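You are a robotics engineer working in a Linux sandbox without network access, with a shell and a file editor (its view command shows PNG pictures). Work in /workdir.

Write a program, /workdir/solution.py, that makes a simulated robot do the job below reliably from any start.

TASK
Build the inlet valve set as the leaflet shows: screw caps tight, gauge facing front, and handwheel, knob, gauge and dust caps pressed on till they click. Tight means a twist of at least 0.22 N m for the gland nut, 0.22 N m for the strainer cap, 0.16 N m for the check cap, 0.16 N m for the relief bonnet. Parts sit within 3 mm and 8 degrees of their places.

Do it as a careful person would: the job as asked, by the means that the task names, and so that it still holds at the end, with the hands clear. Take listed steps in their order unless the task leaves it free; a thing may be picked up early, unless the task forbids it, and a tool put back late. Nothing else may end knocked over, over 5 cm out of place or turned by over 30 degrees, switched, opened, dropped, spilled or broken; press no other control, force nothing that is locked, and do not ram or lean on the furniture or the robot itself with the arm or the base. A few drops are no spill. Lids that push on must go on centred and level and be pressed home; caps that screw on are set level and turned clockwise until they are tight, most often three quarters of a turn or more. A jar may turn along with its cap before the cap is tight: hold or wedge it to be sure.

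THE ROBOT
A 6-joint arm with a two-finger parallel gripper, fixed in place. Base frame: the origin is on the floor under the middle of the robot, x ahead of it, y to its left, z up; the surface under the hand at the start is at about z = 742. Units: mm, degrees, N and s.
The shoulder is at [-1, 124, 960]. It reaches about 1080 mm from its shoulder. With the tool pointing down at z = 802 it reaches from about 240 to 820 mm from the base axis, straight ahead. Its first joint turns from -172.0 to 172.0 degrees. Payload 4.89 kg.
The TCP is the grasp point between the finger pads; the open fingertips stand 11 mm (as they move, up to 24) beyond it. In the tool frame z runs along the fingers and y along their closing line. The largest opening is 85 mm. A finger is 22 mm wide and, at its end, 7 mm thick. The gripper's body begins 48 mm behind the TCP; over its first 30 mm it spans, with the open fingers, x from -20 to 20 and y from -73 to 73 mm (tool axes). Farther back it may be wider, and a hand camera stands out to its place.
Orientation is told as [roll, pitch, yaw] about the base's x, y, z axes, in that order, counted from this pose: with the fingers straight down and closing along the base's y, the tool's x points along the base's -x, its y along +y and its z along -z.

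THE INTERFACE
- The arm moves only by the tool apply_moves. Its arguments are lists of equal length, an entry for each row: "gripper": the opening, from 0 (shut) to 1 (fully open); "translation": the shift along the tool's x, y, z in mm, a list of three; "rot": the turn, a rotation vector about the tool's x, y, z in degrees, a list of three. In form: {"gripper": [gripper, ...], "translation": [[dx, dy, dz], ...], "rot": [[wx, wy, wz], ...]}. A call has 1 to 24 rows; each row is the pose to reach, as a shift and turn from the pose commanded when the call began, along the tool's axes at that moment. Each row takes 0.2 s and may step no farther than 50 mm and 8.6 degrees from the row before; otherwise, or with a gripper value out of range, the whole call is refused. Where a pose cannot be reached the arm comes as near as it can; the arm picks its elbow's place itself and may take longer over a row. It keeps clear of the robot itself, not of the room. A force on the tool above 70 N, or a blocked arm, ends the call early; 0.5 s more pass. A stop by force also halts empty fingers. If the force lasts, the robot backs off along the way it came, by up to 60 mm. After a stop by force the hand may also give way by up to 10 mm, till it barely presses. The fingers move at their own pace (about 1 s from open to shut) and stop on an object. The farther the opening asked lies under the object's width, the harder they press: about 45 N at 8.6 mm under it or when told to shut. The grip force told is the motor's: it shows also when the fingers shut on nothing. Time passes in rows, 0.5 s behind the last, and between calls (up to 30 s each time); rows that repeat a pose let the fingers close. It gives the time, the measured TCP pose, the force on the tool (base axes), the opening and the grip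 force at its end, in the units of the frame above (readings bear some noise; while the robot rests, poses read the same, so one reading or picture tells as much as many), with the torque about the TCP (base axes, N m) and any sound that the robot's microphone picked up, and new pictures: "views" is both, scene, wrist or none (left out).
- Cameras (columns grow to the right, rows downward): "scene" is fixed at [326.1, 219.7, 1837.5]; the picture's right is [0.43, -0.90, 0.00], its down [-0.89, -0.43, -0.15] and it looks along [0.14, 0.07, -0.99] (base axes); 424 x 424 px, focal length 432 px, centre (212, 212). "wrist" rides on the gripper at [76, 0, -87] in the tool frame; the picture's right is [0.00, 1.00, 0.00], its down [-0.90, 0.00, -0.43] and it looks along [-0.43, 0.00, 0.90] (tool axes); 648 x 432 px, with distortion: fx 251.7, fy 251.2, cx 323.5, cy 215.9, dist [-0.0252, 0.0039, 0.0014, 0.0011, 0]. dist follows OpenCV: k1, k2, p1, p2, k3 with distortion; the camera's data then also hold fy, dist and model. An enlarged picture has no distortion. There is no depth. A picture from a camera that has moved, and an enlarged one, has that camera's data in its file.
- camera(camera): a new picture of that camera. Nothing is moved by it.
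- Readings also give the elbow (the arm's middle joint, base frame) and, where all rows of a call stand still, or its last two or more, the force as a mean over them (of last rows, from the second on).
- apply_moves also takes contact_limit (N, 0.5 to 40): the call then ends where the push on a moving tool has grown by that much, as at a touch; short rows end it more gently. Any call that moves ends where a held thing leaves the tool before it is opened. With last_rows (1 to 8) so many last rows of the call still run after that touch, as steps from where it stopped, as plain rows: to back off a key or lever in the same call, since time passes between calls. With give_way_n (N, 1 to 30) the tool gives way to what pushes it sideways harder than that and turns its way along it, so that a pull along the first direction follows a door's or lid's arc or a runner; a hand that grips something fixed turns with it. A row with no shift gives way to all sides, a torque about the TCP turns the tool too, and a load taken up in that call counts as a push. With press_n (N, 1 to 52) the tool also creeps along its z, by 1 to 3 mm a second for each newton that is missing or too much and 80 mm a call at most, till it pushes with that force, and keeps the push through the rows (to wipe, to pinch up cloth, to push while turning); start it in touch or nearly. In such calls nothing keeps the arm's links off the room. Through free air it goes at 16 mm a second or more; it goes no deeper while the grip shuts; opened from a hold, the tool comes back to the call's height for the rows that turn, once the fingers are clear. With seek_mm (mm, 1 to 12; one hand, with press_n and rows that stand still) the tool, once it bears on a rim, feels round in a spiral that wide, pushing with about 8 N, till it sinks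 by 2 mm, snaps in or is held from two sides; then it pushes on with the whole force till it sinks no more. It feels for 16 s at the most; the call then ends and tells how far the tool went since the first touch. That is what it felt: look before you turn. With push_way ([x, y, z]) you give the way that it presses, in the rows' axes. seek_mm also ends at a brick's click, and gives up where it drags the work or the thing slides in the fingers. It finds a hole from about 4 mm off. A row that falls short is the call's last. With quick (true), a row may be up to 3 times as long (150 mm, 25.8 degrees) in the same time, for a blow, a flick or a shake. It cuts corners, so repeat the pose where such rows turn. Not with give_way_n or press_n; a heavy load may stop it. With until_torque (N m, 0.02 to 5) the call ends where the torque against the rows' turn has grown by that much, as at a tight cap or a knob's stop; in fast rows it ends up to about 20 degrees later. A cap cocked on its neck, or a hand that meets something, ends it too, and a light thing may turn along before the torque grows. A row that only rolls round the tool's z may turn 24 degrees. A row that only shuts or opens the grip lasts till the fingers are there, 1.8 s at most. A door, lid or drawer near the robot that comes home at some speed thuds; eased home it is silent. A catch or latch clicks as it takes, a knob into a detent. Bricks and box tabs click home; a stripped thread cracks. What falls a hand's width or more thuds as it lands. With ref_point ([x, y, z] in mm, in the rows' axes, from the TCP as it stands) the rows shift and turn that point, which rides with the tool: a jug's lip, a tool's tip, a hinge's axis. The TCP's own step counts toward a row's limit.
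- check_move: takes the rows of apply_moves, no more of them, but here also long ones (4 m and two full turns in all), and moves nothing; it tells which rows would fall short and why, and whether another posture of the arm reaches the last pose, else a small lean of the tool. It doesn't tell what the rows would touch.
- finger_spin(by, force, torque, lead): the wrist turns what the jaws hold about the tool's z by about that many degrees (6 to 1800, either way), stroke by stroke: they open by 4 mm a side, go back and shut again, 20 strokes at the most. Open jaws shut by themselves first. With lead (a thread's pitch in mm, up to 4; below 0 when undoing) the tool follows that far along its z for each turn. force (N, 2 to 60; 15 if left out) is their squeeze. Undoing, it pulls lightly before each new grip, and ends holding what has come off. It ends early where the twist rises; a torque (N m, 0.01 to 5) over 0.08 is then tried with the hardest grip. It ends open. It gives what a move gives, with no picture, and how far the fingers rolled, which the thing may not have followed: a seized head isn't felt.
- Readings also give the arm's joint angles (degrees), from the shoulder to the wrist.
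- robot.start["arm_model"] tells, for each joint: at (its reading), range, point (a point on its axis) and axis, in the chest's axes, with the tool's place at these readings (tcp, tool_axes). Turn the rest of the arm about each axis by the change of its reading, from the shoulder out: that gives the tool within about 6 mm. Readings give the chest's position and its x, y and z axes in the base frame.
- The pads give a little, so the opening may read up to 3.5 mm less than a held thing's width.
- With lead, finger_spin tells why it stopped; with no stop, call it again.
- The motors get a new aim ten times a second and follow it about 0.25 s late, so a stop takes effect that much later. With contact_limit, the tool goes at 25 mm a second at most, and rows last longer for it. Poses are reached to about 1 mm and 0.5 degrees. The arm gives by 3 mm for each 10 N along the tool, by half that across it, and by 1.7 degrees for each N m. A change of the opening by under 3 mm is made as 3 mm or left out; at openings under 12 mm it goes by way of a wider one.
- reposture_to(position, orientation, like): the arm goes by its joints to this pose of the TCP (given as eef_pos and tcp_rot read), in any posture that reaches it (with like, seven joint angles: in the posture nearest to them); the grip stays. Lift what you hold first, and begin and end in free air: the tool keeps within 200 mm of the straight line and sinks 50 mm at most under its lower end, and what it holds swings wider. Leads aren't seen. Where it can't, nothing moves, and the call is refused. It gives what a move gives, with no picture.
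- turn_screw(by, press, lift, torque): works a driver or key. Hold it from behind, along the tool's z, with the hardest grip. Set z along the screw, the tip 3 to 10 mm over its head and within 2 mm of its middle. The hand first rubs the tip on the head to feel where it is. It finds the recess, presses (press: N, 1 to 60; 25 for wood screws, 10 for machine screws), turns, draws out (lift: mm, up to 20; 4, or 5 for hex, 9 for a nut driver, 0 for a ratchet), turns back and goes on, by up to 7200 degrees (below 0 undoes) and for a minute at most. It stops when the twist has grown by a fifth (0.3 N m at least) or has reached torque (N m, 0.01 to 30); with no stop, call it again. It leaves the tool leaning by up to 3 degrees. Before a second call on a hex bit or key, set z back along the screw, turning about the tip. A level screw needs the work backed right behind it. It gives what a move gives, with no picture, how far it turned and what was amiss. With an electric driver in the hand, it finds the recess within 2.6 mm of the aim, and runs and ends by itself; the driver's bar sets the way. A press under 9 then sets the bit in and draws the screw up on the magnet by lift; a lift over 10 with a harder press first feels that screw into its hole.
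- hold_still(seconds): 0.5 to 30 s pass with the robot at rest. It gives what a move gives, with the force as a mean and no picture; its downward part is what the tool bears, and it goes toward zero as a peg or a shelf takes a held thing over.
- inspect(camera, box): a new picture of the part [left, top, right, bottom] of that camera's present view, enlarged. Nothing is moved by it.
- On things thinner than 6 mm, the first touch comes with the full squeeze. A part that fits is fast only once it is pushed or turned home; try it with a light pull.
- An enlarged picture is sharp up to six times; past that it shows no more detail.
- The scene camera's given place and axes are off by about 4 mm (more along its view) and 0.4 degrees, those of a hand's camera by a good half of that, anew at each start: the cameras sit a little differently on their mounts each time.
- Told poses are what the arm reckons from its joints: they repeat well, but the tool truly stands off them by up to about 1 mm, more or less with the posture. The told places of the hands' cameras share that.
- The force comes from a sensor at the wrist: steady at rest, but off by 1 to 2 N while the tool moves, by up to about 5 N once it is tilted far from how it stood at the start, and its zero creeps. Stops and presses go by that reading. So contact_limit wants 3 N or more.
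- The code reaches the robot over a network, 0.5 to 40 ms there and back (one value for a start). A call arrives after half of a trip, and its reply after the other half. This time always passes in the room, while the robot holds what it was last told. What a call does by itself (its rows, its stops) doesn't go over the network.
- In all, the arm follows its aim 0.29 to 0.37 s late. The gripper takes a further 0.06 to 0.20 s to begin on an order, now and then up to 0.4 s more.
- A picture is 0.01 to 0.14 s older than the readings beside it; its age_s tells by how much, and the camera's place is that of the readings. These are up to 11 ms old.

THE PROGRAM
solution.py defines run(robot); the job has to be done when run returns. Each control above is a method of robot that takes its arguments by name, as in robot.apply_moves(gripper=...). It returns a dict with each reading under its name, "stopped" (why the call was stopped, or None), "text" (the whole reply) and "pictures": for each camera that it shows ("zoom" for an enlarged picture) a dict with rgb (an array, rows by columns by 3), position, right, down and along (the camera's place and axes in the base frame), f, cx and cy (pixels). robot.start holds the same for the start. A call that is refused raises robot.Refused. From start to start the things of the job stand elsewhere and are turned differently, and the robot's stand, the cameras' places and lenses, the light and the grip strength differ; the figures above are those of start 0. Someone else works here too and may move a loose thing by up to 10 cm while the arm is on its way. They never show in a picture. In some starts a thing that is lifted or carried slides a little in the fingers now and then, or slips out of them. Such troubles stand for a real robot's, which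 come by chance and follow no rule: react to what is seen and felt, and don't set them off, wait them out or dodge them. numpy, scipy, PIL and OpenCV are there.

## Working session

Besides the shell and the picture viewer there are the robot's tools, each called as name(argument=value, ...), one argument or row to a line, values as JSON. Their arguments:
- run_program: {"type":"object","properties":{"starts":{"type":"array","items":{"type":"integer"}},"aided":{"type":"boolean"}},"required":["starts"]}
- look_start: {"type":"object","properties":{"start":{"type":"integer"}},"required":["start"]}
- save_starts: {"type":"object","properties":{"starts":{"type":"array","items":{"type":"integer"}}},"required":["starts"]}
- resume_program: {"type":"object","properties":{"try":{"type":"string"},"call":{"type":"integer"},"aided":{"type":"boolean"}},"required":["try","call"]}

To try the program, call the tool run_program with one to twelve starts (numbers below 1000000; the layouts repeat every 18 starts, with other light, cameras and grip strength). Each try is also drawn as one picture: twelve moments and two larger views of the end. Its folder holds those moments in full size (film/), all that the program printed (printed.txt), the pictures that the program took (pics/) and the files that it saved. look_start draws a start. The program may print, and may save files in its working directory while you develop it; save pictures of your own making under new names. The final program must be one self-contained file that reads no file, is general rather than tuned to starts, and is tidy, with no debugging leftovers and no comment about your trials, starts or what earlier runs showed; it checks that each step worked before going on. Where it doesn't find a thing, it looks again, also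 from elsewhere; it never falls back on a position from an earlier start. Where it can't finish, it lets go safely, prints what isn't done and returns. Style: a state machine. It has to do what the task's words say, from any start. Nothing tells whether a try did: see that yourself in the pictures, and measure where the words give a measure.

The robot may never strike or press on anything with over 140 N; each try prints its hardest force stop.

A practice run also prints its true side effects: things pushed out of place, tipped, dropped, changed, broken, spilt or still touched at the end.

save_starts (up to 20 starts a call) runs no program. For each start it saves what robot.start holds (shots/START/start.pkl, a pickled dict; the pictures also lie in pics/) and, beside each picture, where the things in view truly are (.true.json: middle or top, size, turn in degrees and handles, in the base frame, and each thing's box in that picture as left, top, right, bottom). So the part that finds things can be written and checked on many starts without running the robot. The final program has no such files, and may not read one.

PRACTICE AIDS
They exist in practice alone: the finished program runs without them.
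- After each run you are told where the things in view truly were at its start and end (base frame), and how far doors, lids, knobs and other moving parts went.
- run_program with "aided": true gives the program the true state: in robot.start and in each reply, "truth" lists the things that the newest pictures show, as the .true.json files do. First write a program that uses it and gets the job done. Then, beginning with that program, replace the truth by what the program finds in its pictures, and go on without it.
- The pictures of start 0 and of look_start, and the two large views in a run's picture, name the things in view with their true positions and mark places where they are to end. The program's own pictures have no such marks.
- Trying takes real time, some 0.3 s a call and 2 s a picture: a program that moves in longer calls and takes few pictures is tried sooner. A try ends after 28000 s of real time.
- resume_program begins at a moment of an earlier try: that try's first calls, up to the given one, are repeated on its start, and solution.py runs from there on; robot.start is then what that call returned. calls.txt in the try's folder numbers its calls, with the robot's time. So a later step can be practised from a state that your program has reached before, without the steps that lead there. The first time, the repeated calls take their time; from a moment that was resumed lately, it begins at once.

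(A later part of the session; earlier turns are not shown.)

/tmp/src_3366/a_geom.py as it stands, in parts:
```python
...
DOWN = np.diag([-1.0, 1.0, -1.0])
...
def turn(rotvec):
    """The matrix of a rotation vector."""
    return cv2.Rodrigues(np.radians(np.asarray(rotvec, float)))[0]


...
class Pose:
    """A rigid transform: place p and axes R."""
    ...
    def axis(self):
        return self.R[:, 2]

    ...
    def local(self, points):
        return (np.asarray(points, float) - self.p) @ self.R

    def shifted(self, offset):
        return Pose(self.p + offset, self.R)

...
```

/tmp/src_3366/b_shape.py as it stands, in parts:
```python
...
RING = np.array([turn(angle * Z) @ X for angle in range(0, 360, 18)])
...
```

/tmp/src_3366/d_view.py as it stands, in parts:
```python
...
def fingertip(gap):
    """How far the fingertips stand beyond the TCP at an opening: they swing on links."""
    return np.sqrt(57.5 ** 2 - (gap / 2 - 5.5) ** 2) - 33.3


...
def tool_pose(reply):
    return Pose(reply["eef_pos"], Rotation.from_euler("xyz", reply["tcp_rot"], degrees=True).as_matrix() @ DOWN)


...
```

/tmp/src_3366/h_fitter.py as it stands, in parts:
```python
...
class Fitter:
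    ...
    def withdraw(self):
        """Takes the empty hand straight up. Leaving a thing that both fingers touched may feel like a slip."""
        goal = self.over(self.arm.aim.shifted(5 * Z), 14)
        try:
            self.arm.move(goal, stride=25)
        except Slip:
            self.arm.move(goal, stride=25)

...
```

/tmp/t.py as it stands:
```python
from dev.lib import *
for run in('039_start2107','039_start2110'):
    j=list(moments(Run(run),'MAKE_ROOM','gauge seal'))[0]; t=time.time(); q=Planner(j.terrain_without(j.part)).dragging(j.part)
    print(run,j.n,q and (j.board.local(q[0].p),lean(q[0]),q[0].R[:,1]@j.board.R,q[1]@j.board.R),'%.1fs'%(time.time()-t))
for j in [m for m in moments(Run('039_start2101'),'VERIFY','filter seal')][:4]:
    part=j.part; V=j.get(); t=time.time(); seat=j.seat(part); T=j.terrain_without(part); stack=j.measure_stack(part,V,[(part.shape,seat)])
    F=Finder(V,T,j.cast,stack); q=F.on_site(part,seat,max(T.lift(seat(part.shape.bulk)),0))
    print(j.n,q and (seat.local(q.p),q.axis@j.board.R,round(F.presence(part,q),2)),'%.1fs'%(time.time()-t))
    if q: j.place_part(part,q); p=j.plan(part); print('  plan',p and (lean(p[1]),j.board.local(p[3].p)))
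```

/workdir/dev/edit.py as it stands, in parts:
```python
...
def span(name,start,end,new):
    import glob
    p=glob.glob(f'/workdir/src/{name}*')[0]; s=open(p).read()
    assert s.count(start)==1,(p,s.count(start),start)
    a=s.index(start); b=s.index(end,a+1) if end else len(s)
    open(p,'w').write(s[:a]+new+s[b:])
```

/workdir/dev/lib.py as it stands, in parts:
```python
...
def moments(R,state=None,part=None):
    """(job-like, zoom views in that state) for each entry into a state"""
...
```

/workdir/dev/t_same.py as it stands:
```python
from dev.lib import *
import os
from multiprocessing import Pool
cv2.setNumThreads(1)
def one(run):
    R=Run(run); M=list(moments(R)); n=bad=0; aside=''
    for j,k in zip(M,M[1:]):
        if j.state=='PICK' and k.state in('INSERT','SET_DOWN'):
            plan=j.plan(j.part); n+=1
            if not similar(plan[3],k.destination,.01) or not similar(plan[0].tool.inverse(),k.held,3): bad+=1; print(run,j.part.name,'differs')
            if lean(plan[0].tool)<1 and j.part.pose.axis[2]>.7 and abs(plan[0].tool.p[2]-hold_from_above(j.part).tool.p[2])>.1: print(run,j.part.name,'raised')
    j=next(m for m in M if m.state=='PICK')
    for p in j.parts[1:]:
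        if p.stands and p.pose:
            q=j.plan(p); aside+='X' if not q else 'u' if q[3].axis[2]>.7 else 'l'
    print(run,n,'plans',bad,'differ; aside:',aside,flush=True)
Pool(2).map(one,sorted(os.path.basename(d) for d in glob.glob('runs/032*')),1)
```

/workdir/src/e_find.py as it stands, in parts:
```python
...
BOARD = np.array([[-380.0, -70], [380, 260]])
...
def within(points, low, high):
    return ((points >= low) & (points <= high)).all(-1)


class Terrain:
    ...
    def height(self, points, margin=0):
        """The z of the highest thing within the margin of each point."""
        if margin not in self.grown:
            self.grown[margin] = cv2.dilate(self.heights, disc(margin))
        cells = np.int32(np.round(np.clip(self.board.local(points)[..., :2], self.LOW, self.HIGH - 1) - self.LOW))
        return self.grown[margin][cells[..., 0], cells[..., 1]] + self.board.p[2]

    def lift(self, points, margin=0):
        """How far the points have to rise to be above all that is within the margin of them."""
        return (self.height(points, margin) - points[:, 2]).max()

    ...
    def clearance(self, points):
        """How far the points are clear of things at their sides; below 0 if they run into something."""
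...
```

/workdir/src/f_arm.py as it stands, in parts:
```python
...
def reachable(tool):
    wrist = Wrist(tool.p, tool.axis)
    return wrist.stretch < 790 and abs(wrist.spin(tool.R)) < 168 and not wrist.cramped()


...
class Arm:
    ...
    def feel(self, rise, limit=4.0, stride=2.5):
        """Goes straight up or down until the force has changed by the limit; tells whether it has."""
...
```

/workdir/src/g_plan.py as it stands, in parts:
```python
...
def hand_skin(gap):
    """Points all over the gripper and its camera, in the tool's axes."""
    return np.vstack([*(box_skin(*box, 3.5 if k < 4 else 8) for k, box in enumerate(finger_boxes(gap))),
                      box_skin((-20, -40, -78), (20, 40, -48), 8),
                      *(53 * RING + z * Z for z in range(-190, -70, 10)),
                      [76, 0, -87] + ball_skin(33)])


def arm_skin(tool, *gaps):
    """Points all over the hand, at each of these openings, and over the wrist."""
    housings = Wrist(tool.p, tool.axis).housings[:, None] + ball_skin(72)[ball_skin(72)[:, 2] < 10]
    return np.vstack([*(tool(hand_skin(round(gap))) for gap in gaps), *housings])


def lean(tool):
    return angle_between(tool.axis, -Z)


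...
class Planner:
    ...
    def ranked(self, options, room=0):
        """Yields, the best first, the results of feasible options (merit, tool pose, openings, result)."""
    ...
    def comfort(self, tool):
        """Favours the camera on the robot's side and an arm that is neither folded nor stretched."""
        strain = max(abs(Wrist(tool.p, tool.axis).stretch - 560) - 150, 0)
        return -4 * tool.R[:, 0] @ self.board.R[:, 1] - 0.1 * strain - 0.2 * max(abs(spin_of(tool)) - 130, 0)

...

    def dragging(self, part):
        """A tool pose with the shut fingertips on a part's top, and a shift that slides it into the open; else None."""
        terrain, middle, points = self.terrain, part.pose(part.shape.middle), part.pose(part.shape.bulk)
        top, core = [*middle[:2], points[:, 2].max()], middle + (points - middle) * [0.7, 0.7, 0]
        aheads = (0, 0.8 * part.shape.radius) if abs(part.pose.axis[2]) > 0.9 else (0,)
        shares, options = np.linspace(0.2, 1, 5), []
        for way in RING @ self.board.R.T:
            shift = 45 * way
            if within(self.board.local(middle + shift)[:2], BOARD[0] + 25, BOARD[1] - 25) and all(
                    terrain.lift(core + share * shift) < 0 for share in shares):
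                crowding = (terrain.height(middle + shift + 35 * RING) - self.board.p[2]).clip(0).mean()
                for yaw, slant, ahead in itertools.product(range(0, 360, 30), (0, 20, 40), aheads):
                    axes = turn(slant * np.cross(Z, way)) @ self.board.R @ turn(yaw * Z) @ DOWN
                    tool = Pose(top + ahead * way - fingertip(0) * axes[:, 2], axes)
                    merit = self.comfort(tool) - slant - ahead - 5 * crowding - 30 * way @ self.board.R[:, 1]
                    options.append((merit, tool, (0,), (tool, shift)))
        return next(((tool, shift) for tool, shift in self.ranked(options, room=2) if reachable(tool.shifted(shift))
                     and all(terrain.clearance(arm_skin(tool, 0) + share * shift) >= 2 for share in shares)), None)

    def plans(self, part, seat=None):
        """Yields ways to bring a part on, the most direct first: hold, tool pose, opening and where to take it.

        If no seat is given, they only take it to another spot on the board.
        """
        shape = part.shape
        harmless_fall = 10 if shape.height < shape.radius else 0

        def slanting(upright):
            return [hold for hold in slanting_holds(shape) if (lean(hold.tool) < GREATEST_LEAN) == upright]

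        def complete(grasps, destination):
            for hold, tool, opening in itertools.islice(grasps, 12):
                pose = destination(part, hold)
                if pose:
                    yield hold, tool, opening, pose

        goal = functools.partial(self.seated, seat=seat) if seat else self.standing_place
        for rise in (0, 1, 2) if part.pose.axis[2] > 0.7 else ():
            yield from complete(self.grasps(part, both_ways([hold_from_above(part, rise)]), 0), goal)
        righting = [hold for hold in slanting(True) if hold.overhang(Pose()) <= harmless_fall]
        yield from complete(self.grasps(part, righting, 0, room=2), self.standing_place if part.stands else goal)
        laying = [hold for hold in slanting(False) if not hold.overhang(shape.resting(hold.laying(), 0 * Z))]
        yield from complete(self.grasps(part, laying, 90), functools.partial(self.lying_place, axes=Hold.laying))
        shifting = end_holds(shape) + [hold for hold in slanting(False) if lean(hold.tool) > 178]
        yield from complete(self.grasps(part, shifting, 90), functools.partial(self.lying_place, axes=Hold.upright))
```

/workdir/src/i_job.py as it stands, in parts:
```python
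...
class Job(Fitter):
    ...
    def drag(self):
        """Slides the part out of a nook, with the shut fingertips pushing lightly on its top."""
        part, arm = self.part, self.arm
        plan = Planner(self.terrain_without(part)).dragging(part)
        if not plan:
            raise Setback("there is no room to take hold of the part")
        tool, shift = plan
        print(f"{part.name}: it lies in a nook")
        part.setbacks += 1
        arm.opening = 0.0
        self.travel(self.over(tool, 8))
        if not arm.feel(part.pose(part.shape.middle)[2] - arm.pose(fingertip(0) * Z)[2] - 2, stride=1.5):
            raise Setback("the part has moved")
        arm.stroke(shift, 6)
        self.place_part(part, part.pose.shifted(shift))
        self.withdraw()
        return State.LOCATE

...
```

```bash
cd /workdir; ./build final; cat > /tmp/t3.py <<'E'
from dev.lib import *
for run in ('042_start2107','040_start2110'):
  R=Run(run); print(run)
  for j in moments(R,None,'gauge seal'):
    p=j.part.pose
    print(j.n,j.state,p and (j.board.local(p(j.part.shape.middle)),p.axis@j.board.R),j.part.setbacks)
    if j.state in('DRAG',) or (j.state=='PICK' and j.n1>j.n):
        for l in R.log:
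            if j.n<l[0]<=j.n1 and l[1]=='apply_moves':
                r=l[3]; t=tool_pose(r)
                print('     ',l[0],j.board.local(t(fingertip(r['finger_gap'])*Z)),np.array(r['ft_force'])@j.board.R,r['finger_gap'],'lean %.0f'%lean(t),t.R[:,1]@j.board.R,str(r['stopped'])[:50],[k for k in l[2] if k not in('gripper','translation','rot')])
E
./py /tmp/t3.py
```

```text
042_start2107
2 MAKE_ROOM (array([130.94, 116.3 ,   6.82]), array([0., 0., 1.])) 1
2 DRAG (array([130.94, 116.3 ,   6.82]), array([0., 0., 1.])) 1
      3 [131.49 103.8   20.45] [-0.66  0.12  0.5 ] 0.0 lean 20 [-0.5  -0.81 -0.3 ] None []
      4 [131.71 103.62  10.55] [-0.66  0.12  2.  ] 0.0 lean 20 [-0.5  -0.82 -0.3 ] stopped in row 10: the force on the tool changed b ['contact_limit']
      5 [131.73  60.27   2.91] [-1.57  4.92  6.4 ] 0.0 lean 20 [-0.49 -0.81 -0.31] None ['press_n', 'push_way']
      6 [131.62  58.38  26.05] [-0.86  0.02 -0.1 ] 0.0 lean 20 [-0.5  -0.81 -0.3 ] None []
6 LOCATE (array([130.94,  71.3 ,   6.82]), array([0., 0., 1.])) 2
11 RECOVER (array([130.94,  71.3 ,   6.82]), array([0., 0., 1.])) 3
13 SEARCH (array([130.94,  71.3 ,   6.82]), array([0., 0., 1.])) 3
13 SURVEY (array([130.94,  71.3 ,   6.82]), array([0., 0., 1.])) 3
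49 LOCATE (array([131.8 , 112.19,   6.62]), array([0., 0., 1.])) 3
53 PICK (array([132.18, 112.27,   7.22]), array([0., 0., 1.])) 3
53 MAKE_ROOM (array([132.18, 112.27,   7.22]), array([0., 0., 1.])) 3
53 DRAG (array([132.18, 112.27,   7.22]), array([0., 0., 1.])) 3
      54 [128.08 100.18  52.15] [-0.74 -0.32  1.6 ] 0.0 lean 20 [-0.48 -0.81 -0.33] None []
      55 [128.22 100.2   28.95] [-0.72 -0.46  1.3 ] 0.0 lean 20 [-0.48 -0.81 -0.33] None ['contact_limit']
      56 [128.52 100.1   10.75] [-1.08 -0.44  2.3 ] 0.0 lean 20 [-0.48 -0.81 -0.33] stopped in row 16: the force on the tool changed b ['contact_limit']
      57 [115.07  59.21   2.22] [1.2 3.1 5.6] 0.0 lean 20 [-0.48 -0.81 -0.34] None ['press_n', 'push_way']
      58 [114.37  57.62  25.05] [-0.74 -0.32  0.4 ] 0.0 lean 20 [-0.48 -0.81 -0.33] None []
58 LOCATE (array([118.27,  69.48,   7.22]), array([0., 0., 1.])) 4
62 RECOVER (array([118.27,  69.48,   7.22]), array([0., 0., 1.])) 5
64 SEARCH (array([118.27,  69.48,   7.22]), array([0., 0., 1.])) 5
64 SURVEY (array([118.27,  69.48,   7.22]), array([0., 0., 1.])) 5
100 LOCATE (array([132.32, 110.79,   6.74]), array([0., 0., 1.])) 5
104 PICK (array([132.13, 110.77,   7.25]), array([0., 0., 1.])) 5
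104 MAKE_ROOM (array([132.13, 110.77,   7.25]), array([0., 0., 1.])) 5
104 DRAG (array([132.13, 110.77,   7.25]), array([0., 0., 1.])) 5
      105 [128.23  98.75  27.34] [-1.22  0.04  1.  ] 0.0 lean 20 [-0.48 -0.81 -0.33] None []
      106 [128.52  98.78  20.44] [-1.12 -0.16  0.8 ] 0.0 lean 20 [-0.49 -0.81 -0.33] None []
      107 [128.58  98.86  10.74] [-0.9 -0.2  1.9] 0.0 lean 20 [-0.49 -0.81 -0.33] stopped in row 11: the force on the tool changed b ['contact_limit']
      108 [115.36  57.6    1.82] [0.41 4.56 6.3 ] 0.0 lean 20 [-0.48 -0.81 -0.34] None ['press_n', 'push_way']
      109 [114.31  55.78  26.55] [-0.82 -0.26  0.4 ] 0.0 lean 20 [-0.48 -0.81 -0.33] None []
109 LOCATE (array([118.22,  67.97,   7.25]), array([0., 0., 1.])) 6
113 RECOVER (array([118.22,  67.97,   7.25]), array([0., 0., 1.])) 7
115 SEARCH (array([118.22,  67.97,   7.25]), array([0., 0., 1.])) 7
115 SURVEY (array([118.22,  67.97,   7.25]), array([0., 0., 1.])) 7
151 LOCATE (array([132.71, 109.77,   6.79]), array([0., 0., 1.])) 7
156 PICK (array([133.01, 110.16,   6.59]), array([0., 0., 1.])) 7
156 MAKE_ROOM (array([133.01, 110.16,   6.59]), array([0., 0., 1.])) 7
156 DRAG (array([133.01, 110.16,   6.59]), array([0., 0., 1.])) 7
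      157 [133.37 109.67  35.98] [-1.3 -0.4  0.7] 0.0 lean 20 [-0.48 -0.81 -0.34] None []
      158 [133.75 110.01  11.88] [-1.26 -0.68  1.7 ] 0.0 lean 20 [-0.48 -0.81 -0.34] stopped in row 19: the force on the tool changed b ['contact_limit']
      159 [119.25  67.91   2.08] [-1.38  0.16  3.5 ] 0.0 lean 20 [-0.48 -0.81 -0.34] None ['press_n', 'push_way']
      160 [119.33  67.67  26.16] [-0.82 -0.26  0.2 ] 0.0 lean 20 [-0.48 -0.81 -0.34] None []
160 LOCATE (array([119.1 ,  67.36,   6.59]), array([0., 0., 1.])) 8
165 PICK (array([119.36,  90.6 ,   6.15]), array([-0.06, -0.27,  0.96])) 8
      166 [119.56  89.88  57.65] [-0.94 -0.42  0.9 ] 46.0 lean 15 [-0.84 -0.51 -0.19] None []
      168 [119.4   90.18  51.49] [-1.12 -0.16  0.7 ] 46.0 lean 16 [-0.84 -0.51 -0.19] None []
      169 [119.66  90.36   8.39] [-1.44 -0.42  0.6 ] 46.0 lean 16 [-0.84 -0.51 -0.19] None ['contact_limit']
      170 [119.47  91.24   8.5 ] [-2.84 -0.62  5.5 ] 23.0 lean 16 [-0.84 -0.51 -0.2 ] None []
      171 [119.29  90.53  10.08] [-1.28 -0.04  0.4 ] 40.2 lean 16 [-0.84 -0.51 -0.19] None []
171 RECOVER (array([119.36,  90.6 ,   6.15]), array([-0.06, -0.27,  0.96])) 9
173 SEARCH (array([119.36,  90.6 ,   6.15]), array([-0.06, -0.27,  0.96])) 9
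173 SURVEY (array([119.36,  90.6 ,   6.15]), array([-0.06, -0.27,  0.96])) 9
209 LOCATE (array([123.06,  93.44,   7.56]), array([0., 0., 1.])) 9
213 PICK (array([122.98,  93.6 ,   6.84]), array([0., 0., 1.])) 9
      214 [122.98  94.1   57.01] [-0.84 -0.12  0.6 ] 45.6 lean 0 [-0.71 -0.71 -0.  ] None []
      216 [123.08  94.4   50.01] [-1.06 -0.08  0.4 ] 45.6 lean 0 [-0.71 -0.71 -0.  ] None []
      217 [122.88  94.3    8.11] [-0.88 -0.34  0.8 ] 45.6 lean 0 [-0.71 -0.71 -0.  ] None ['contact_limit']
      218 [122.88  94.31   6.44] [-0.78 -0.04  0.5 ] 31.2 lean 0 [-0.71 -0.71 -0.  ] None []
      219 [122.96  94.25  16.34] [-0.96 -0.28 -0.2 ] 31.2 lean 0 [-0.71 -0.71 -0.  ] None ['contact_limit']
219 INSERT None 9
221 RECOVER None 10
223 PUT_ASIDE None 10
227 LOCATE (array([150.02,  30.78,   8.  ]), array([-0., -0.,  1.])) 10
231 PICK (array([149.73,  27.57,   1.69]), array([-0., -0.,  1.])) 10
      232 [150.06  27.33  18.37] [-0.94  0.08  0.7 ] 46.0 lean 0 [-1. -0. -0.] None []
      234 [150.1   27.55  12.47] [-1.08 -0.44  0.5 ] 46.0 lean 0 [-1. -0. -0.] None []
      235 [150.12  27.41   1.97] [-0.92 -0.06  0.4 ] 46.0 lean 0 [-1. -0. -0.] None ['contact_limit']
      236 [150.09  27.41   0.24] [-0.82 -0.26  0.4 ] 31.2 lean 0 [-1. -0. -0.] None []
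      237 [150.05  27.47   9.94] [-0.34 -0.12 -0.1 ] 31.2 lean 0 [-1. -0. -0.] None ['contact_limit']
237 INSERT None 10
242 RELEASE None 10
244 VERIFY (array([132.07, 154.8 ,  67.53]), array([-0., -0.,  1.])) 10
248 NEXT_STEP (array([131.82, 153.97,  67.7 ]), array([-0.01, -0.  ,  1.  ])) 10
040_start2110
2 MAKE_ROOM (array([129.84, 106.04,   6.82]), array([0., 0., 1.])) 1
2 DRAG (array([129.84, 106.04,   6.82]), array([0., 0., 1.])) 1
      3 [130.28 106.38  50.69] [0.76 0.68 0.3 ] 0.0 lean 20 [-0.5  -0.82 -0.29] None []
      4 [130.32 106.6   26.89] [0.46 0.78 0.7 ] 0.0 lean 20 [-0.5  -0.82 -0.29] None ['contact_limit']
      5 [130.51 106.58   9.  ] [0.14 0.52 2.3 ] 0.0 lean 20 [-0.5  -0.82 -0.29] stopped in row 16: the force on the tool changed b ['contact_limit']
      6 [130.9   63.57   2.76] [0.79 5.9  5.7 ] 0.0 lean 20 [-0.49 -0.82 -0.3 ] None ['press_n', 'push_way']
      7 [130.38  61.74  25.99] [ 0.78  1.04 -0.2 ] 0.0 lean 20 [-0.5  -0.82 -0.29] None []
7 LOCATE (array([129.84,  61.04,   6.82]), array([0., 0., 1.])) 2
12 PICK (array([129.88,  85.93,   5.51]), array([-0.01, -0.25,  0.97])) 2
      13 [129.73  86.    93.76] [ 0.46  0.78 -0.2 ] 45.1 lean 14 [-0.14 -0.96 -0.24] None []
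      14 [130.39  85.25  30.23] [0.46 0.28 0.7 ] 45.1 lean 15 [-0.04 -0.97 -0.25] None []
      16 [130.51  85.41  23.33] [0.22 0.96 0.7 ] 45.1 lean 15 [-0.04 -0.97 -0.25] None []
      17 [129.66  86.29  23.13] [0.1 0.8 1.3] 45.1 lean 15 [-0.04 -0.97 -0.25] None []
      18 [129.68  86.15   7.73] [0.06 0.58 0.8 ] 45.1 lean 15 [-0.04 -0.97 -0.25] None ['contact_limit']
      19 [129.81  86.8    6.41] [ 0.72 -0.04  2.7 ] 22.4 lean 15 [-0.04 -0.97 -0.26] None []
      20 [129.75  86.22   6.87] [ 0.62 -0.34  0.1 ] 39.0 lean 14 [-0.04 -0.97 -0.25] None []
20 RECOVER (array([129.88,  85.93,   5.51]), array([-0.01, -0.25,  0.97])) 3
22 SEARCH (array([129.88,  85.93,   5.51]), array([-0.01, -0.25,  0.97])) 3
22 SURVEY (array([129.88,  85.93,   5.51]), array([-0.01, -0.25,  0.97])) 3
58 LOCATE (array([130.37,  90.56,   6.49]), array([ 0.01, -0.19,  0.98])) 3
62 PICK (array([130.32,  90.44,   6.07]), array([ 0.01, -0.19,  0.98])) 3
      63 [130.1   90.28  30.45] [-0.24  0.68  0.  ] 46.1 lean 11 [-0.66 -0.74 -0.13] None []
      65 [130.14  90.5   22.25] [-0.14 -0.02  0.1 ] 46.1 lean 11 [-0.66 -0.74 -0.13] None []
      66 [130.08  90.42   6.25] [0.4 0.2 0.9] 46.1 lean 11 [-0.66 -0.74 -0.13] None ['contact_limit']
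      67 [129.97  90.7    4.45] [0.32 0.26 0.7 ] 31.4 lean 11 [-0.66 -0.74 -0.13] None []
      68 [130.63  91.09  14.85] [ 0.02  0.36 -0.7 ] 31.4 lean 11 [-0.66 -0.74 -0.13] None ['contact_limit']
68 INSERT None 3
73 RELEASE None 3
75 VERIFY (array([132.29, 154.79,  69.46]), array([-0., -0.,  1.])) 3
79 NEXT_STEP (array([131.92, 154.5 ,  68.31]), array([-0.,  0.,  1.])) 3
417 VERIFY (array([131.92, 154.5 ,  68.31]), array([-0.,  0.,  1.])) 3
421 NEXT_STEP (array([131.89, 154.85,  67.89]), array([0., 0., 1.])) 3
```

```bash
cd /workdir; cat > /tmp/e.py <<'E'
from dev.edit import sub, span
span('g_','''    def dragging(self, part):''','''    def plans(self''',
'''    def dragging(self, part):
        """A tool pose with the shut fingertips on a part's top, and a shift that slides it into the open; else None."""
        terrain, middle, points = self.terrain, part.pose(part.shape.middle), part.pose(part.shape.bulk)
        top, core = points[points[:, 2] > points[:, 2].max() - 1], middle + (points - middle) * [0.7, 0.7, 0]
        shares, options = np.linspace(0.2, 1, 5), []
        for way in RING @ self.board.R.T:
            shift = 45 * way
            if not within(self.board.local(middle + shift)[:2], BOARD[0] + 25, BOARD[1] - 25) or any(
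                    terrain.lift(core + share * shift) > 0 for share in shares):
                continue
            touch = top.mean(0) + 0.8 * ((top - top.mean(0)) @ way).max() * way
            crowding = (terrain.height(middle + shift + 35 * RING) - self.board.p[2]).clip(0).mean()
            for yaw, slant in itertools.product(range(0, 360, 30), (0, 20, 40)):
                axes = turn(slant * np.cross(Z, way)) @ self.board.R @ turn(yaw * Z) @ DOWN
                hand = hand_skin(0) @ axes.T
                tool = Pose(touch - hand[hand[:, 2] < hand[:, 2].min() + 0.3].mean(0), axes)
                merit = self.comfort(tool) - slant - 5 * crowding - 30 * way @ self.board.R[:, 1]
                options.append((merit, tool, (0,), (tool, shift)))
        return next(((tool, shift) for tool, shift in self.ranked(options, room=2) if reachable(tool.shifted(shift))
                     and all(terrain.clearance(arm_skin(tool, 0) + share * shift) >= 2 for share in shares)), None)

''')
sub('i_','''        if not arm.feel(part.pose(part.shape.middle)[2] - arm.pose(fingertip(0) * Z)[2] - 2, stride=1.5):
''','''        if not arm.feel(tool.p[2] - arm.pose.p[2] - 4, stride=1.5):
''','''part.pose.shifted(shift))
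        self.withdraw()''','''part.pose.shifted(shift / 2))  # it may have followed only part of the way
        self.withdraw()''')
E
./py /tmp/e.py; ./py /tmp/t.py;  ./build resume=039_start2107:MAKE_ROOM:"gauge seal" stop=LOCATE:"check spring"
```

```text
039_start2107 385 (array([136.72, 106.74,  35.76]), np.float64(19.999999999999996), array([-0.5 ,  0.81,  0.3 ]), array([ -0., -45.,   0.])) 0.1s
039_start2110 432 (array([129.84,  92.26,  34.23]), np.float64(19.999999999999993), array([-0.  ,  0.94,  0.34]), array([ -0., -45.,   0.])) 0.1s
237 (array([-0.73,  3.8 , 10.43]), array([-0.26,  0.66,  0.7 ]), np.float64(1.54)) 1.5s
  plan (np.float64(20.359687852954455), array([-150.  ,   30.  ,    7.41]))
458 None 1.3s
500 (array([-0.79,  4.26,  9.83]), array([-0.25,  0.66,  0.71]), np.float64(1.59)) 1.4s
  plan (np.float64(19.951897184954877), array([-150.  ,   30.  ,    7.41]))
542 (array([-1.04,  3.82,  9.77]), array([-0.27,  0.67,  0.69]), np.float64(1.53)) 1.5s
  plan (np.float64(21.35730266775981), array([-150.  ,   30.  ,    7.41]))
call 385
```

resume_program(
  try="039_start2107",
  call=385,
)

```text
start 2107: the program ran to its end; ended at 795 s after 79 calls; force stops 0; side effects: none; picture: runs/043_start2107/film.png
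truly, at the start (base frame, mm): seat bush middle [492.0, 191.0, 768.0], turned -60.0 degrees; tap spindle middle [451.0, 299.0, 786.0], turned 68.0 degrees; strainer basket middle [464.0, 362.0, 777.0], turned -48.0 degrees; fibre seal middle [505.0, 282.0, 771.0], turned -53.0 degrees; fibre seal middle [624.0, 122.0, 771.0], turned -53.0 degrees; check poppet middle [459.0, 254.0, 777.0], turned -116.0 degrees; check spring middle [654.0, 473.0, 774.0], turned -77.0 degrees; relief piston middle [593.0, 158.0, 786.0], turned -129.0 degrees; relief spring middle [553.0, 124.0, 776.0], turned -80.0 degrees; spring collar middle [807.0, 127.0, 773.0], turned -53.0 degrees; gland nut middle [319.0, 465.0, 774.0], turned -95.0 degrees; tap handwheel middle [478.0, 568.0, 767.0], turned -53.0 degrees; strainer cap middle [520.0, 512.0, 778.0], turned -53.0 degrees; check cap middle [539.0, 219.0, 779.0], turned -130.0 degrees; relief bonnet middle [596.0, -139.0, 765.0], turned -70.0 degrees; test knob middle [771.0, -75.0, 768.0], turned -53.0 degrees
truly, at the end (base frame, mm): seat bush middle [610.0, 400.0, 816.0], turned -53.0 degrees; tap spindle middle [610.0, 400.0, 842.0], turned 68.0 degrees; strainer basket middle [650.0, 348.0, 825.0], turned -52.0 degrees; fibre seal middle [650.0, 347.0, 828.0], turned -49.0 degrees; fibre seal middle [768.0, 188.0, 828.0], turned -140.0 degrees; check poppet middle [689.0, 295.0, 825.0], turned -131.0 degrees; check spring middle [654.0, 473.0, 774.0], turned -77.0 degrees; relief piston middle [729.0, 242.0, 834.0], turned -129.0 degrees; spring collar middle [807.0, 127.0, 773.0], turned -53.0 degrees; gland nut middle [361.0, 424.0, 774.0], turned -101.0 degrees; tap handwheel middle [478.0, 568.0, 767.0], turned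 -53.0 degrees; strainer cap middle [520.0, 512.0, 778.0], turned -53.0 degrees; check cap middle [539.0, 219.0, 779.0], turned -130.0 degrees; relief bonnet middle [596.0, -139.0, 765.0], turned -70.0 degrees; test knob middle [792.0, -2.0, 768.0], turned -67.0 degrees; pressure gauge middle [891.0, 15.0, 802.0], turned -53.0 degrees
gauge seal: it lies in a nook
gauge seal: it lies in a nook
gauge seal, DRAG: the part has moved
```

```bash
cd /workdir; ./build final; sed -i "s/('042_start2107','040_start2110')/('043_start2107',)/" /tmp/t3.py; ./py /tmp/t3.py
```

```text
043_start2107
2 MAKE_ROOM (array([130.94, 116.3 ,   6.82]), array([0., 0., 1.])) 1
2 DRAG (array([130.94, 116.3 ,   6.82]), array([0., 0., 1.])) 1
      3 [137.18 114.93  28.06] [-0.34 -0.12  0.8 ] 0.0 lean 20 [-0.5   0.81  0.29] None []
      4 [137.26 114.87  21.96] [-0.42 -0.06  0.4 ] 0.0 lean 20 [-0.5   0.81  0.29] None []
      5 [137.22 115.15  11.26] [-0.64 -0.02  0.8 ] 0.0 lean 20 [-0.5   0.81  0.29] stopped in row 10: the force on the tool changed b ['contact_limit']
      6 [137.56  71.47   3.11] [-1.3  3.1  6.6] 0.0 lean 20 [-0.5   0.81  0.3 ] None ['press_n', 'push_way']
      7 [137.57  70.2   21.86] [-0.58  0.06  0.1 ] 0.0 lean 20 [-0.5   0.81  0.29] None []
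7 LOCATE (array([130.94,  93.8 ,   6.82]), array([0., 0., 1.])) 2
11 PICK (array([130.47,  92.83,   5.76]), array([-0.06, -0.28,  0.96])) 2
11 MAKE_ROOM (array([130.47,  92.83,   5.76]), array([-0.06, -0.28,  0.96])) 2
11 DRAG (array([130.47,  92.83,   5.76]), array([-0.06, -0.28,  0.96])) 2
      12 [142.9  112.13  92.78] [-1.04  0.28  0.8 ] 0.0 lean 20 [-0.07 -0.94 -0.32] None []
      13 [142.95 111.76  24.04] [-0.9 -0.2  1. ] 0.0 lean 20 [ 0.02 -0.95 -0.32] None []
      14 [142.97 111.62  12.54] [-0.58  0.06  1.1 ] 0.0 lean 20 [ 0.02 -0.95 -0.32] None ['contact_limit']
14 RECOVER (array([130.47,  92.83,   5.76]), array([-0.06, -0.28,  0.96])) 4
16 SEARCH (array([130.47,  92.83,   5.76]), array([-0.06, -0.28,  0.96])) 4
16 SURVEY (array([130.47,  92.83,   5.76]), array([-0.06, -0.28,  0.96])) 4
52 LOCATE (array([130.21,  90.46,   5.62]), array([ 0.02, -0.24,  0.97])) 4
57 PICK (array([130.36,  90.86,   5.55]), array([ 0.04, -0.24,  0.97])) 4
      58 [130.7   90.59  30.  ] [-0.52 -0.36  0.4 ] 46.0 lean 14 [-0.11 -0.97 -0.23] None []
      60 [129.56  89.57  23.7 ] [-0.72  0.04  0.5 ] 46.0 lean 14 [-0.11 -0.97 -0.23] None []
      61 [129.66  89.37   7.9 ] [-0.72 -0.46  1.1 ] 46.0 lean 14 [-0.11 -0.97 -0.23] None ['contact_limit']
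      62 [129.67  89.76   6.39] [-1.1 -0.3  3.7] 30.8 lean 14 [-0.11 -0.97 -0.23] None []
      63 [129.61  90.18  15.39] [-0.88  0.16  0.1 ] 30.8 lean 14 [-0.11 -0.97 -0.23] None ['contact_limit']
63 INSERT None 4
69 RELEASE None 4
71 VERIFY (array([132.23, 155.6 ,  67.94]), array([-0.,  0.,  1.])) 4
75 NEXT_STEP (array([132.56, 154.71,  68.47]), array([-0.01, -0.  ,  1.  ])) 4
```

```bash
cd /workdir; ./build final; md5sum solution.py; awk 'length>120' solution.py | wc -l; python3 -m pyflakes solution.py 2>&1 | head; grep -n "open(\|pickle\|truth" solution.py; sed -n 1,30p solution.py; timeout 500 ./py dev/t_same.py | tail -5; cp solution.py dev/solution_$(md5sum solution.py | cut -c1-4).py
```

```text
3b50e548a0b1d191e8ebd84ae9e92005  solution.py
0
python3.13: No module named pyflakes
"""Builds the inlet valve set as its leaflet shows.

The job is a state machine (class Job, at the end of this file). It finds the board, calibrates
the wrist camera on the valve body and surveys the loose parts. Then it goes through the leaflet's
steps: locate a part, stand it up if need be, pick it, measure it in the fingers, fit it, verify it.
Lengths are in mm, angles in degrees, forces in N and torques in N m.
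"""
import enum
import functools
import itertools
from dataclasses import dataclass, field, replace

import cv2
import numpy as np
from scipy import ndimage
from scipy.spatial.transform import Rotation

# ---------------------------------------------------------------------------------- geometry

X, Y, Z = np.eye(3)
DOWN = np.diag([-1.0, 1.0, -1.0])


def unit(vector):
    vector = np.asarray(vector, float)
    return vector / np.maximum(np.linalg.norm(vector, axis=-1, keepdims=True), 1e-9)


def length(vector):
    return np.linalg.norm(vector, axis=-1)
032_start2000 21 plans 0 differ; aside: uuuuuuuuuuuuuuuuu
032_start2003 21 plans 0 differ; aside: uuuuuuuuuuuluuuuu
032_start2006 21 plans 0 differ; aside: uuuuuuuuuuuuuuuuu
032_start2009 23 plans 0 differ; aside: uuluuuuuuuuluuuuu
032_start2012 21 plans 0 differ; aside: uuuuuuuuuuuuuuuuu
```

run_program(
  starts=[3600,3601,3602,3603,3604,3605],
)

```text
start 3600: the program ran to its end; ended at 1666 s after 780 calls; force stops 0; side effects: none; picture: runs/044_start3600/film.png
truly, at the start (base frame, mm): seat bush middle [219.0, 510.0, 750.0], turned 3.0 degrees; tap spindle middle [367.0, 259.0, 750.0], turned 106.0 degrees; strainer basket middle [569.0, 296.0, 771.0], turned -130.0 degrees; fibre seal middle [449.0, 363.0, 765.0], turned -56.0 degrees; fibre seal middle [561.0, 197.0, 765.0], turned -56.0 degrees; check poppet middle [415.0, 508.0, 771.0], turned -102.0 degrees; check spring middle [637.0, 530.0, 768.0], turned -78.0 degrees; relief piston middle [615.0, -90.0, 749.0], turned 83.0 degrees; relief spring middle [529.0, 145.0, 770.0], turned -175.0 degrees; spring collar middle [744.0, 194.0, 767.0], turned -56.0 degrees; gland nut middle [379.0, 392.0, 768.0], turned -17.0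 degrees; tap handwheel middle [436.0, 650.0, 761.0], turned -56.0 degrees; strainer cap middle [475.0, 592.0, 772.0], turned -56.0 degrees; check cap middle [518.0, 258.0, 773.0], turned -55.0 degrees; relief bonnet middle [571.0, -65.0, 760.0], turned 126.0 degrees; test knob middle [698.0, -6.0, 762.0], turned -56.0 degrees
truly, at the end (base frame, mm): fibre seal middle [707.0, 258.0, 822.0], turned -56.0 degrees; gland nut middle [560.0, 476.0, 819.0], turned -37.0 degrees; tap handwheel middle [560.0, 477.0, 861.0], turned -56.0 degrees; strainer cap middle [597.0, 422.0, 824.0], turned -59.0 degrees; check cap middle [634.0, 367.0, 825.0], turned -49.0 degrees; relief bonnet middle [671.0, 312.0, 837.0], turned 48.0 degrees; test knob middle [671.0, 312.0, 868.0], turned -56.0 degrees; pressure gauge middle [708.0, 257.0, 849.0], turned -55.0 degrees; dust cap middle [541.0, 423.0, 805.0], turned -41.0 degrees; dust cap middle [651.0, 259.0, 805.0], turned -48.0 degrees; valve body middle [624.0, 360.0, 787.0], turned -56.0 degrees; valve kit board middle [584.0, 333.0, 757.0], turned -56.0 degrees; valve set leaflet middle [841.0, 467.0, 874.0], turned -53.0 degrees
seat bush, PICK: the part has moved
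strainer basket, INSERT: the part slipped out of the fingers
The valve set is built.

start 3601: the program ran to its end; ended at 1425 s after 689 calls; force stops 0; side effects: none; picture: runs/044_start3601/film.png
truly, at the start (base frame, mm): seat bush middle [492.0, 191.0, 755.0], turned -60.0 degrees; tap spindle middle [451.0, 299.0, 773.0], turned 68.0 degrees; strainer basket middle [463.0, 362.0, 764.0], turned -48.0 degrees; fibre seal middle [505.0, 282.0, 758.0], turned -53.0 degrees; fibre seal middle [624.0, 122.0, 758.0], turned -53.0 degrees; check poppet middle [458.0, 254.0, 764.0], turned -116.0 degrees; check spring middle [654.0, 473.0, 761.0], turned -77.0 degrees; relief piston middle [593.0, 158.0, 773.0], turned -129.0 degrees; relief spring middle [553.0, 124.0, 763.0], turned -80.0 degrees; spring collar middle [807.0, 127.0, 760.0], turned -53.0 degrees; gland nut middle [319.0, 465.0, 761.0], turned -95.0 degrees; tap handwheel middle [478.0, 568.0, 754.0], turned -53.0 degrees; strainer cap middle [520.0, 512.0, 765.0], turned -53.0 degrees; check cap middle [539.0, 219.0, 766.0], turned -130.0 degrees; relief bonnet middle [596.0, -139.0, 752.0], turned -70.0 degrees; test knob middle [771.0, -74.0, 755.0], turned -53.0 degrees
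truly, at the end (base frame, mm): fibre seal middle [768.0, 189.0, 815.0], turned -53.0 degrees; gland nut middle [611.0, 401.0, 812.0], turned -103.0 degrees; tap handwheel middle [611.0, 400.0, 854.0], turned -53.0 degrees; strainer cap middle [650.0, 348.0, 817.0], turned -50.0 degrees; check cap middle [690.0, 295.0, 818.0], turned -129.0 degrees; relief bonnet middle [729.0, 242.0, 830.0], turned -32.0 degrees; test knob middle [729.0, 242.0, 861.0], turned -53.0 degrees; pressure gauge middle [769.0, 189.0, 842.0], turned -53.0 degrees; dust cap middle [594.0, 347.0, 798.0], turned 99.0 degrees; dust cap middle [712.0, 188.0, 798.0], turned 169.0 degrees; valve body middle [680.0, 288.0, 780.0], turned -53.0 degrees; valve kit board middle [641.0, 259.0, 750.0], turned -53.0 degrees; valve set leaflet middle [861.0, 472.0, 867.0], turned -56.0 degrees
relief piston, INSERT: the part slipped out of the fingers
The valve set is built.

start 3602: the program ran to its end; ended at 1386 s after 632 calls; force stops 0; side effects: none; picture: runs/044_start3602/film.png
truly, at the start (base frame, mm): seat bush middle [341.0, 452.0, 757.0], turned -120.0 degrees; tap spindle middle [339.0, 234.0, 775.0], turned -71.0 degrees; strainer basket middle [666.0, 202.0, 778.0], turned -161.0 degrees; fibre seal middle [452.0, 159.0, 773.0], turned -77.0 degrees; fibre seal middle [496.0, -36.0, 773.0], turned -77.0 degrees; check poppet middle [506.0, 341.0, 778.0], turned 92.0 degrees; check spring middle [475.0, 283.0, 775.0], turned -16.0 degrees; relief piston middle [458.0, -108.0, 787.0], turned -52.0 degrees; relief spring middle [432.0, -163.0, 766.0], turned 33.0 degrees; spring collar middle [665.0, -106.0, 774.0], turned -77.0 degrees; gland nut middle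 [389.0, 131.0, 775.0], turned -46.0 degrees; tap handwheel middle [545.0, 431.0, 768.0], turned -77.0 degrees; strainer cap middle [560.0, 363.0, 780.0], turned -77.0 degrees; check cap middle [474.0, 62.0, 780.0], turned -77.0 degrees; relief bonnet middle [515.0, -94.0, 779.0], turned 163.0 degrees; test knob middle [549.0, -275.0, 769.0], turned -77.0 degrees
truly, at the end (base frame, mm): fibre seal middle [654.0, -33.0, 830.0], turned -122.0 degrees; gland nut middle [597.0, 224.0, 827.0], turned -57.0 degrees; tap handwheel middle [597.0, 224.0, 868.0], turned -77.0 degrees; strainer cap middle [611.0, 160.0, 831.0], turned -73.0 degrees; check cap middle [626.0, 95.0, 832.0], turned -72.0 degrees; relief bonnet middle [640.0, 31.0, 845.0], turned 65.0 degrees; test knob middle [640.0, 31.0, 876.0], turned -78.0 degrees; pressure gauge middle [655.0, -33.0, 857.0], turned -78.0 degrees; dust cap middle [559.0, 182.0, 812.0], turned -143.0 degrees; dust cap middle [603.0, -11.0, 812.0], turned -80.0 degrees; valve body middle [614.0, 93.0, 794.0], turned -77.0 degrees; valve kit board middle [567.0, 82.0, 764.0], turned -77.0 degrees; valve set leaflet middle [903.0, 30.0, 882.0], turned -80.0 degrees
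seat bush, PICK: the part has moved
The valve set is built.

start 3603: the program ran to its end; ended at 1558 s after 762 calls; force stops 0; side effects: none; picture: runs/044_start3603/film.png
truly, at the start (base frame, mm): seat bush middle [315.0, 572.0, 754.0], turned -70.0 degrees; tap spindle middle [397.0, 382.0, 754.0], turned -71.0 degrees; strainer basket middle [767.0, 465.0, 775.0], turned 133.0 degrees; fibre seal middle [545.0, 395.0, 769.0], turned -54.0 degrees; fibre seal middle [663.0, 234.0, 769.0], turned -54.0 degrees; check poppet middle [499.0, 359.0, 775.0], turned 123.0 degrees; check spring middle [708.0, 559.0, 772.0], turned 99.0 degrees; relief piston middle [800.0, 177.0, 784.0], turned 61.0 degrees; relief spring middle [847.0, 136.0, 774.0], turned 95.0 degrees; spring collar middle [846.0, 237.0, 771.0], turned -54.0 degrees; gland nut middle [371.0, 478.0, 760.0], turned -70.0 degrees; tap handwheel middle [521.0, 681.0, 765.0], turned -54.0 degrees; strainer cap middle [562.0, 625.0, 776.0], turned -54.0 degrees; check cap middle [604.0, 314.0, 777.0], turned -54.0 degrees; relief bonnet middle [745.0, 219.0, 775.0], turned 22.0 degrees; test knob middle [807.0, 36.0, 766.0], turned -54.0 degrees
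truly, at the end (base frame, mm): fibre seal middle [807.0, 299.0, 826.0], turned -53.0 degrees; gland nut middle [652.0, 513.0, 823.0], turned -77.0 degrees; tap handwheel middle [652.0, 512.0, 865.0], turned -54.0 degrees; strainer cap middle [691.0, 459.0, 828.0], turned -73.0 degrees; check cap middle [729.0, 406.0, 829.0], turned 35.0 degrees; relief bonnet middle [768.0, 353.0, 841.0], turned 109.0 degrees; test knob middle [768.0, 353.0, 872.0], turned -54.0 degrees; pressure gauge middle [807.0, 300.0, 853.0], turned -54.0 degrees; dust cap middle [634.0, 459.0, 809.0], turned -38.0 degrees; dust cap middle [751.0, 299.0, 809.0], turned -54.0 degrees; valve body middle [720.0, 399.0, 791.0], turned -54.0 degrees; valve kit board middle [680.0, 370.0, 761.0], turned -54.0 degrees; valve set leaflet middle [898.0, 600.0, 878.0], turned -52.0 degrees
strainer cap, INSERT: the part slipped out of the fingers
check cap, INSERT: the part slipped out of the fingers
check cap, LOCATE: a pose is out of reach
check cap, SURVEY: a pose is out of reach
The valve set is built.

start 3604: the program ran to its end; ended at 1465 s after 697 calls; force stops 0; side effects: none; picture: runs/044_start3604/film.png
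truly, at the start (base frame, mm): seat bush middle [361.0, 509.0, 763.0], turned -96.0 degrees; tap spindle middle [485.0, 515.0, 781.0], turned -36.0 degrees; strainer basket middle [550.0, 552.0, 772.0], turned 68.0 degrees; fibre seal middle [532.0, 389.0, 766.0], turned -53.0 degrees; fibre seal middle [651.0, 229.0, 766.0], turned -53.0 degrees; check poppet middle [531.0, 329.0, 772.0], turned -87.0 degrees; check spring middle [509.0, 473.0, 769.0], turned -169.0 degrees; relief piston middle [740.0, -46.0, 769.0], turned -166.0 degrees; relief spring middle [744.0, 197.0, 771.0], turned 161.0 degrees; spring collar middle [834.0, 234.0, 768.0], turned -53.0 degrees; gland nut middle [431.0, 370.0, 763.0], turned 18.0 degrees; tap handwheel middle [505.0, 675.0, 762.0], turned -53.0 degrees; strainer cap middle [547.0, 619.0, 773.0], turned -53.0 degrees; check cap middle [603.0, 289.0, 774.0], turned -134.0 degrees; relief bonnet middle [880.0, 61.0, 769.0], turned -53.0 degrees; test knob middle [798.0, 33.0, 763.0], turned -53.0 degrees
truly, at the end (base frame, mm): fibre seal middle [795.0, 295.0, 824.0], turned -54.0 degrees; gland nut middle [638.0, 508.0, 821.0], turned 6.0 degrees; tap handwheel middle [638.0, 508.0, 862.0], turned -53.0 degrees; strainer cap middle [677.0, 455.0, 825.0], turned -56.0 degrees; check cap middle [716.0, 402.0, 826.0], turned -134.0 degrees; relief bonnet middle [756.0, 349.0, 839.0], turned 5.0 degrees; test knob middle [756.0, 349.0, 870.0], turned -53.0 degrees; pressure gauge middle [795.0, 296.0, 851.0], turned -53.0 degrees; dust cap middle [620.0, 454.0, 806.0], turned -38.0 degrees; dust cap middle [739.0, 295.0, 806.0], turned -53.0 degrees; valve body middle [707.0, 395.0, 788.0], turned -53.0 degrees; valve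 kit board middle [668.0, 366.0, 758.0], turned -53.0 degrees; valve set leaflet middle [939.0, 510.0, 876.0], turned -48.0 degrees
relief bonnet, INSERT: the part slipped out of the fingers
The valve set is built.

start 3605: the program ran to its end; ended at 1360 s after 608 calls; force stops 0; side effects: none; picture: runs/044_start3605/film.png
truly, at the start (base frame, mm): seat bush middle [419.0, 267.0, 759.0], turned 145.0 degrees; tap spindle middle [216.0, 397.0, 765.0], turned 1.0 degrees; strainer basket middle [386.0, 441.0, 768.0], turned 166.0 degrees; fibre seal middle [381.0, 385.0, 762.0], turned -38.0 degrees; fibre seal middle [538.0, 262.0, 762.0], turned -38.0 degrees; check poppet middle [415.0, 355.0, 768.0], turned 151.0 degrees; check spring middle [418.0, 414.0, 765.0], turned -42.0 degrees; relief piston middle [655.0, 93.0, 777.0], turned 126.0 degrees; relief spring middle [503.0, 236.0, 767.0], turned -64.0 degrees; spring collar middle [713.0, 316.0, 764.0], turned -38.0 degrees; gland nut middle [102.0, 492.0, 759.0], turned 143.0 degrees; tap handwheel middle [279.0, 653.0, 758.0], turned -38.0 degrees; strainer cap middle [334.0, 610.0, 769.0], turned -38.0 degrees; check cap middle [459.0, 323.0, 770.0], turned -38.0 degrees; relief bonnet middle [759.0, 192.0, 768.0], turned -35.0 degrees; test knob middle [725.0, 93.0, 759.0], turned -2.0 degrees
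truly, at the end (base frame, mm): fibre seal middle [659.0, 365.0, 820.0], turned -38.0 degrees; gland nut middle [451.0, 527.0, 817.0], turned 163.0 degrees; tap handwheel middle [452.0, 527.0, 858.0], turned -38.0 degrees; strainer cap middle [503.0, 486.0, 821.0], turned -43.0 degrees; check cap middle [555.0, 446.0, 822.0], turned -32.0 degrees; relief bonnet middle [607.0, 405.0, 834.0], turned -132.0 degrees; test knob middle [607.0, 405.0, 866.0], turned -5.0 degrees; pressure gauge middle [659.0, 365.0, 847.0], turned -38.0 degrees; dust cap middle [449.0, 470.0, 802.0], turned -23.0 degrees; dust cap middle [605.0, 349.0, 802.0], turned -38.0 degrees; valve body middle [548.0, 436.0, 784.0], turned -38.0 degrees; valve kit board middle [518.0, 398.0, 754.0], turned -38.0 degrees; valve set leaflet middle [699.0, 680.0, 872.0], turned -39.0 degrees
The valve set is built.
```

```bash
cd /workdir; md5sum solution.py; cat dev/t_inner.py; ./py dev/t_inner.py 044_start3600 044_start3601 044_start3602 044_start3603 044_start3604 044_start3605; ls runs/044_start3603 | head
```

```text
3b50e548a0b1d191e8ebd84ae9e92005  solution.py
"""The stack in each port, in the picture taken just before its cap (or the gauge) went on."""
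from dev.t_cal import *
import re
def shots(run,site_xy):
    fs={num(f):f for f in glob.glob(f'/workdir/runs/{run}/pics/*zoom.png')}; out=[[] for _ in range(5)]
    for n in sorted(fs):
        if n-1 in fs and n-2 not in fs and n+1 not in fs:
            v=pic(fs[n]); d=length((v.project(site_xy)-v.size/2)/v.size)
            if d.min()<.3: out[d.argmin()].append((n,v))
    return out
ims=[];L=[]
for run in sys.argv[1:]:
    rough=next(attempts(run))[0]; S=shots(run,rough(np.array(list(PORTS.values()))+66*Z))
    for k,back in enumerate((2,1,1,2,1)):
        n,v=S[k][-back]; h,w=v.rgb.shape[:2]; ims.append(v.rgb[:,(w-h)//2:(w+h)//2] if w>h else v.rgb); L.append(f'{run[-4:]} #{n}')
mosaic(ims,'/tmp/v/y.png',10,176,L,gamma=.7)
calls.txt
film
film.png
pics
printed.txt
solution.py
```

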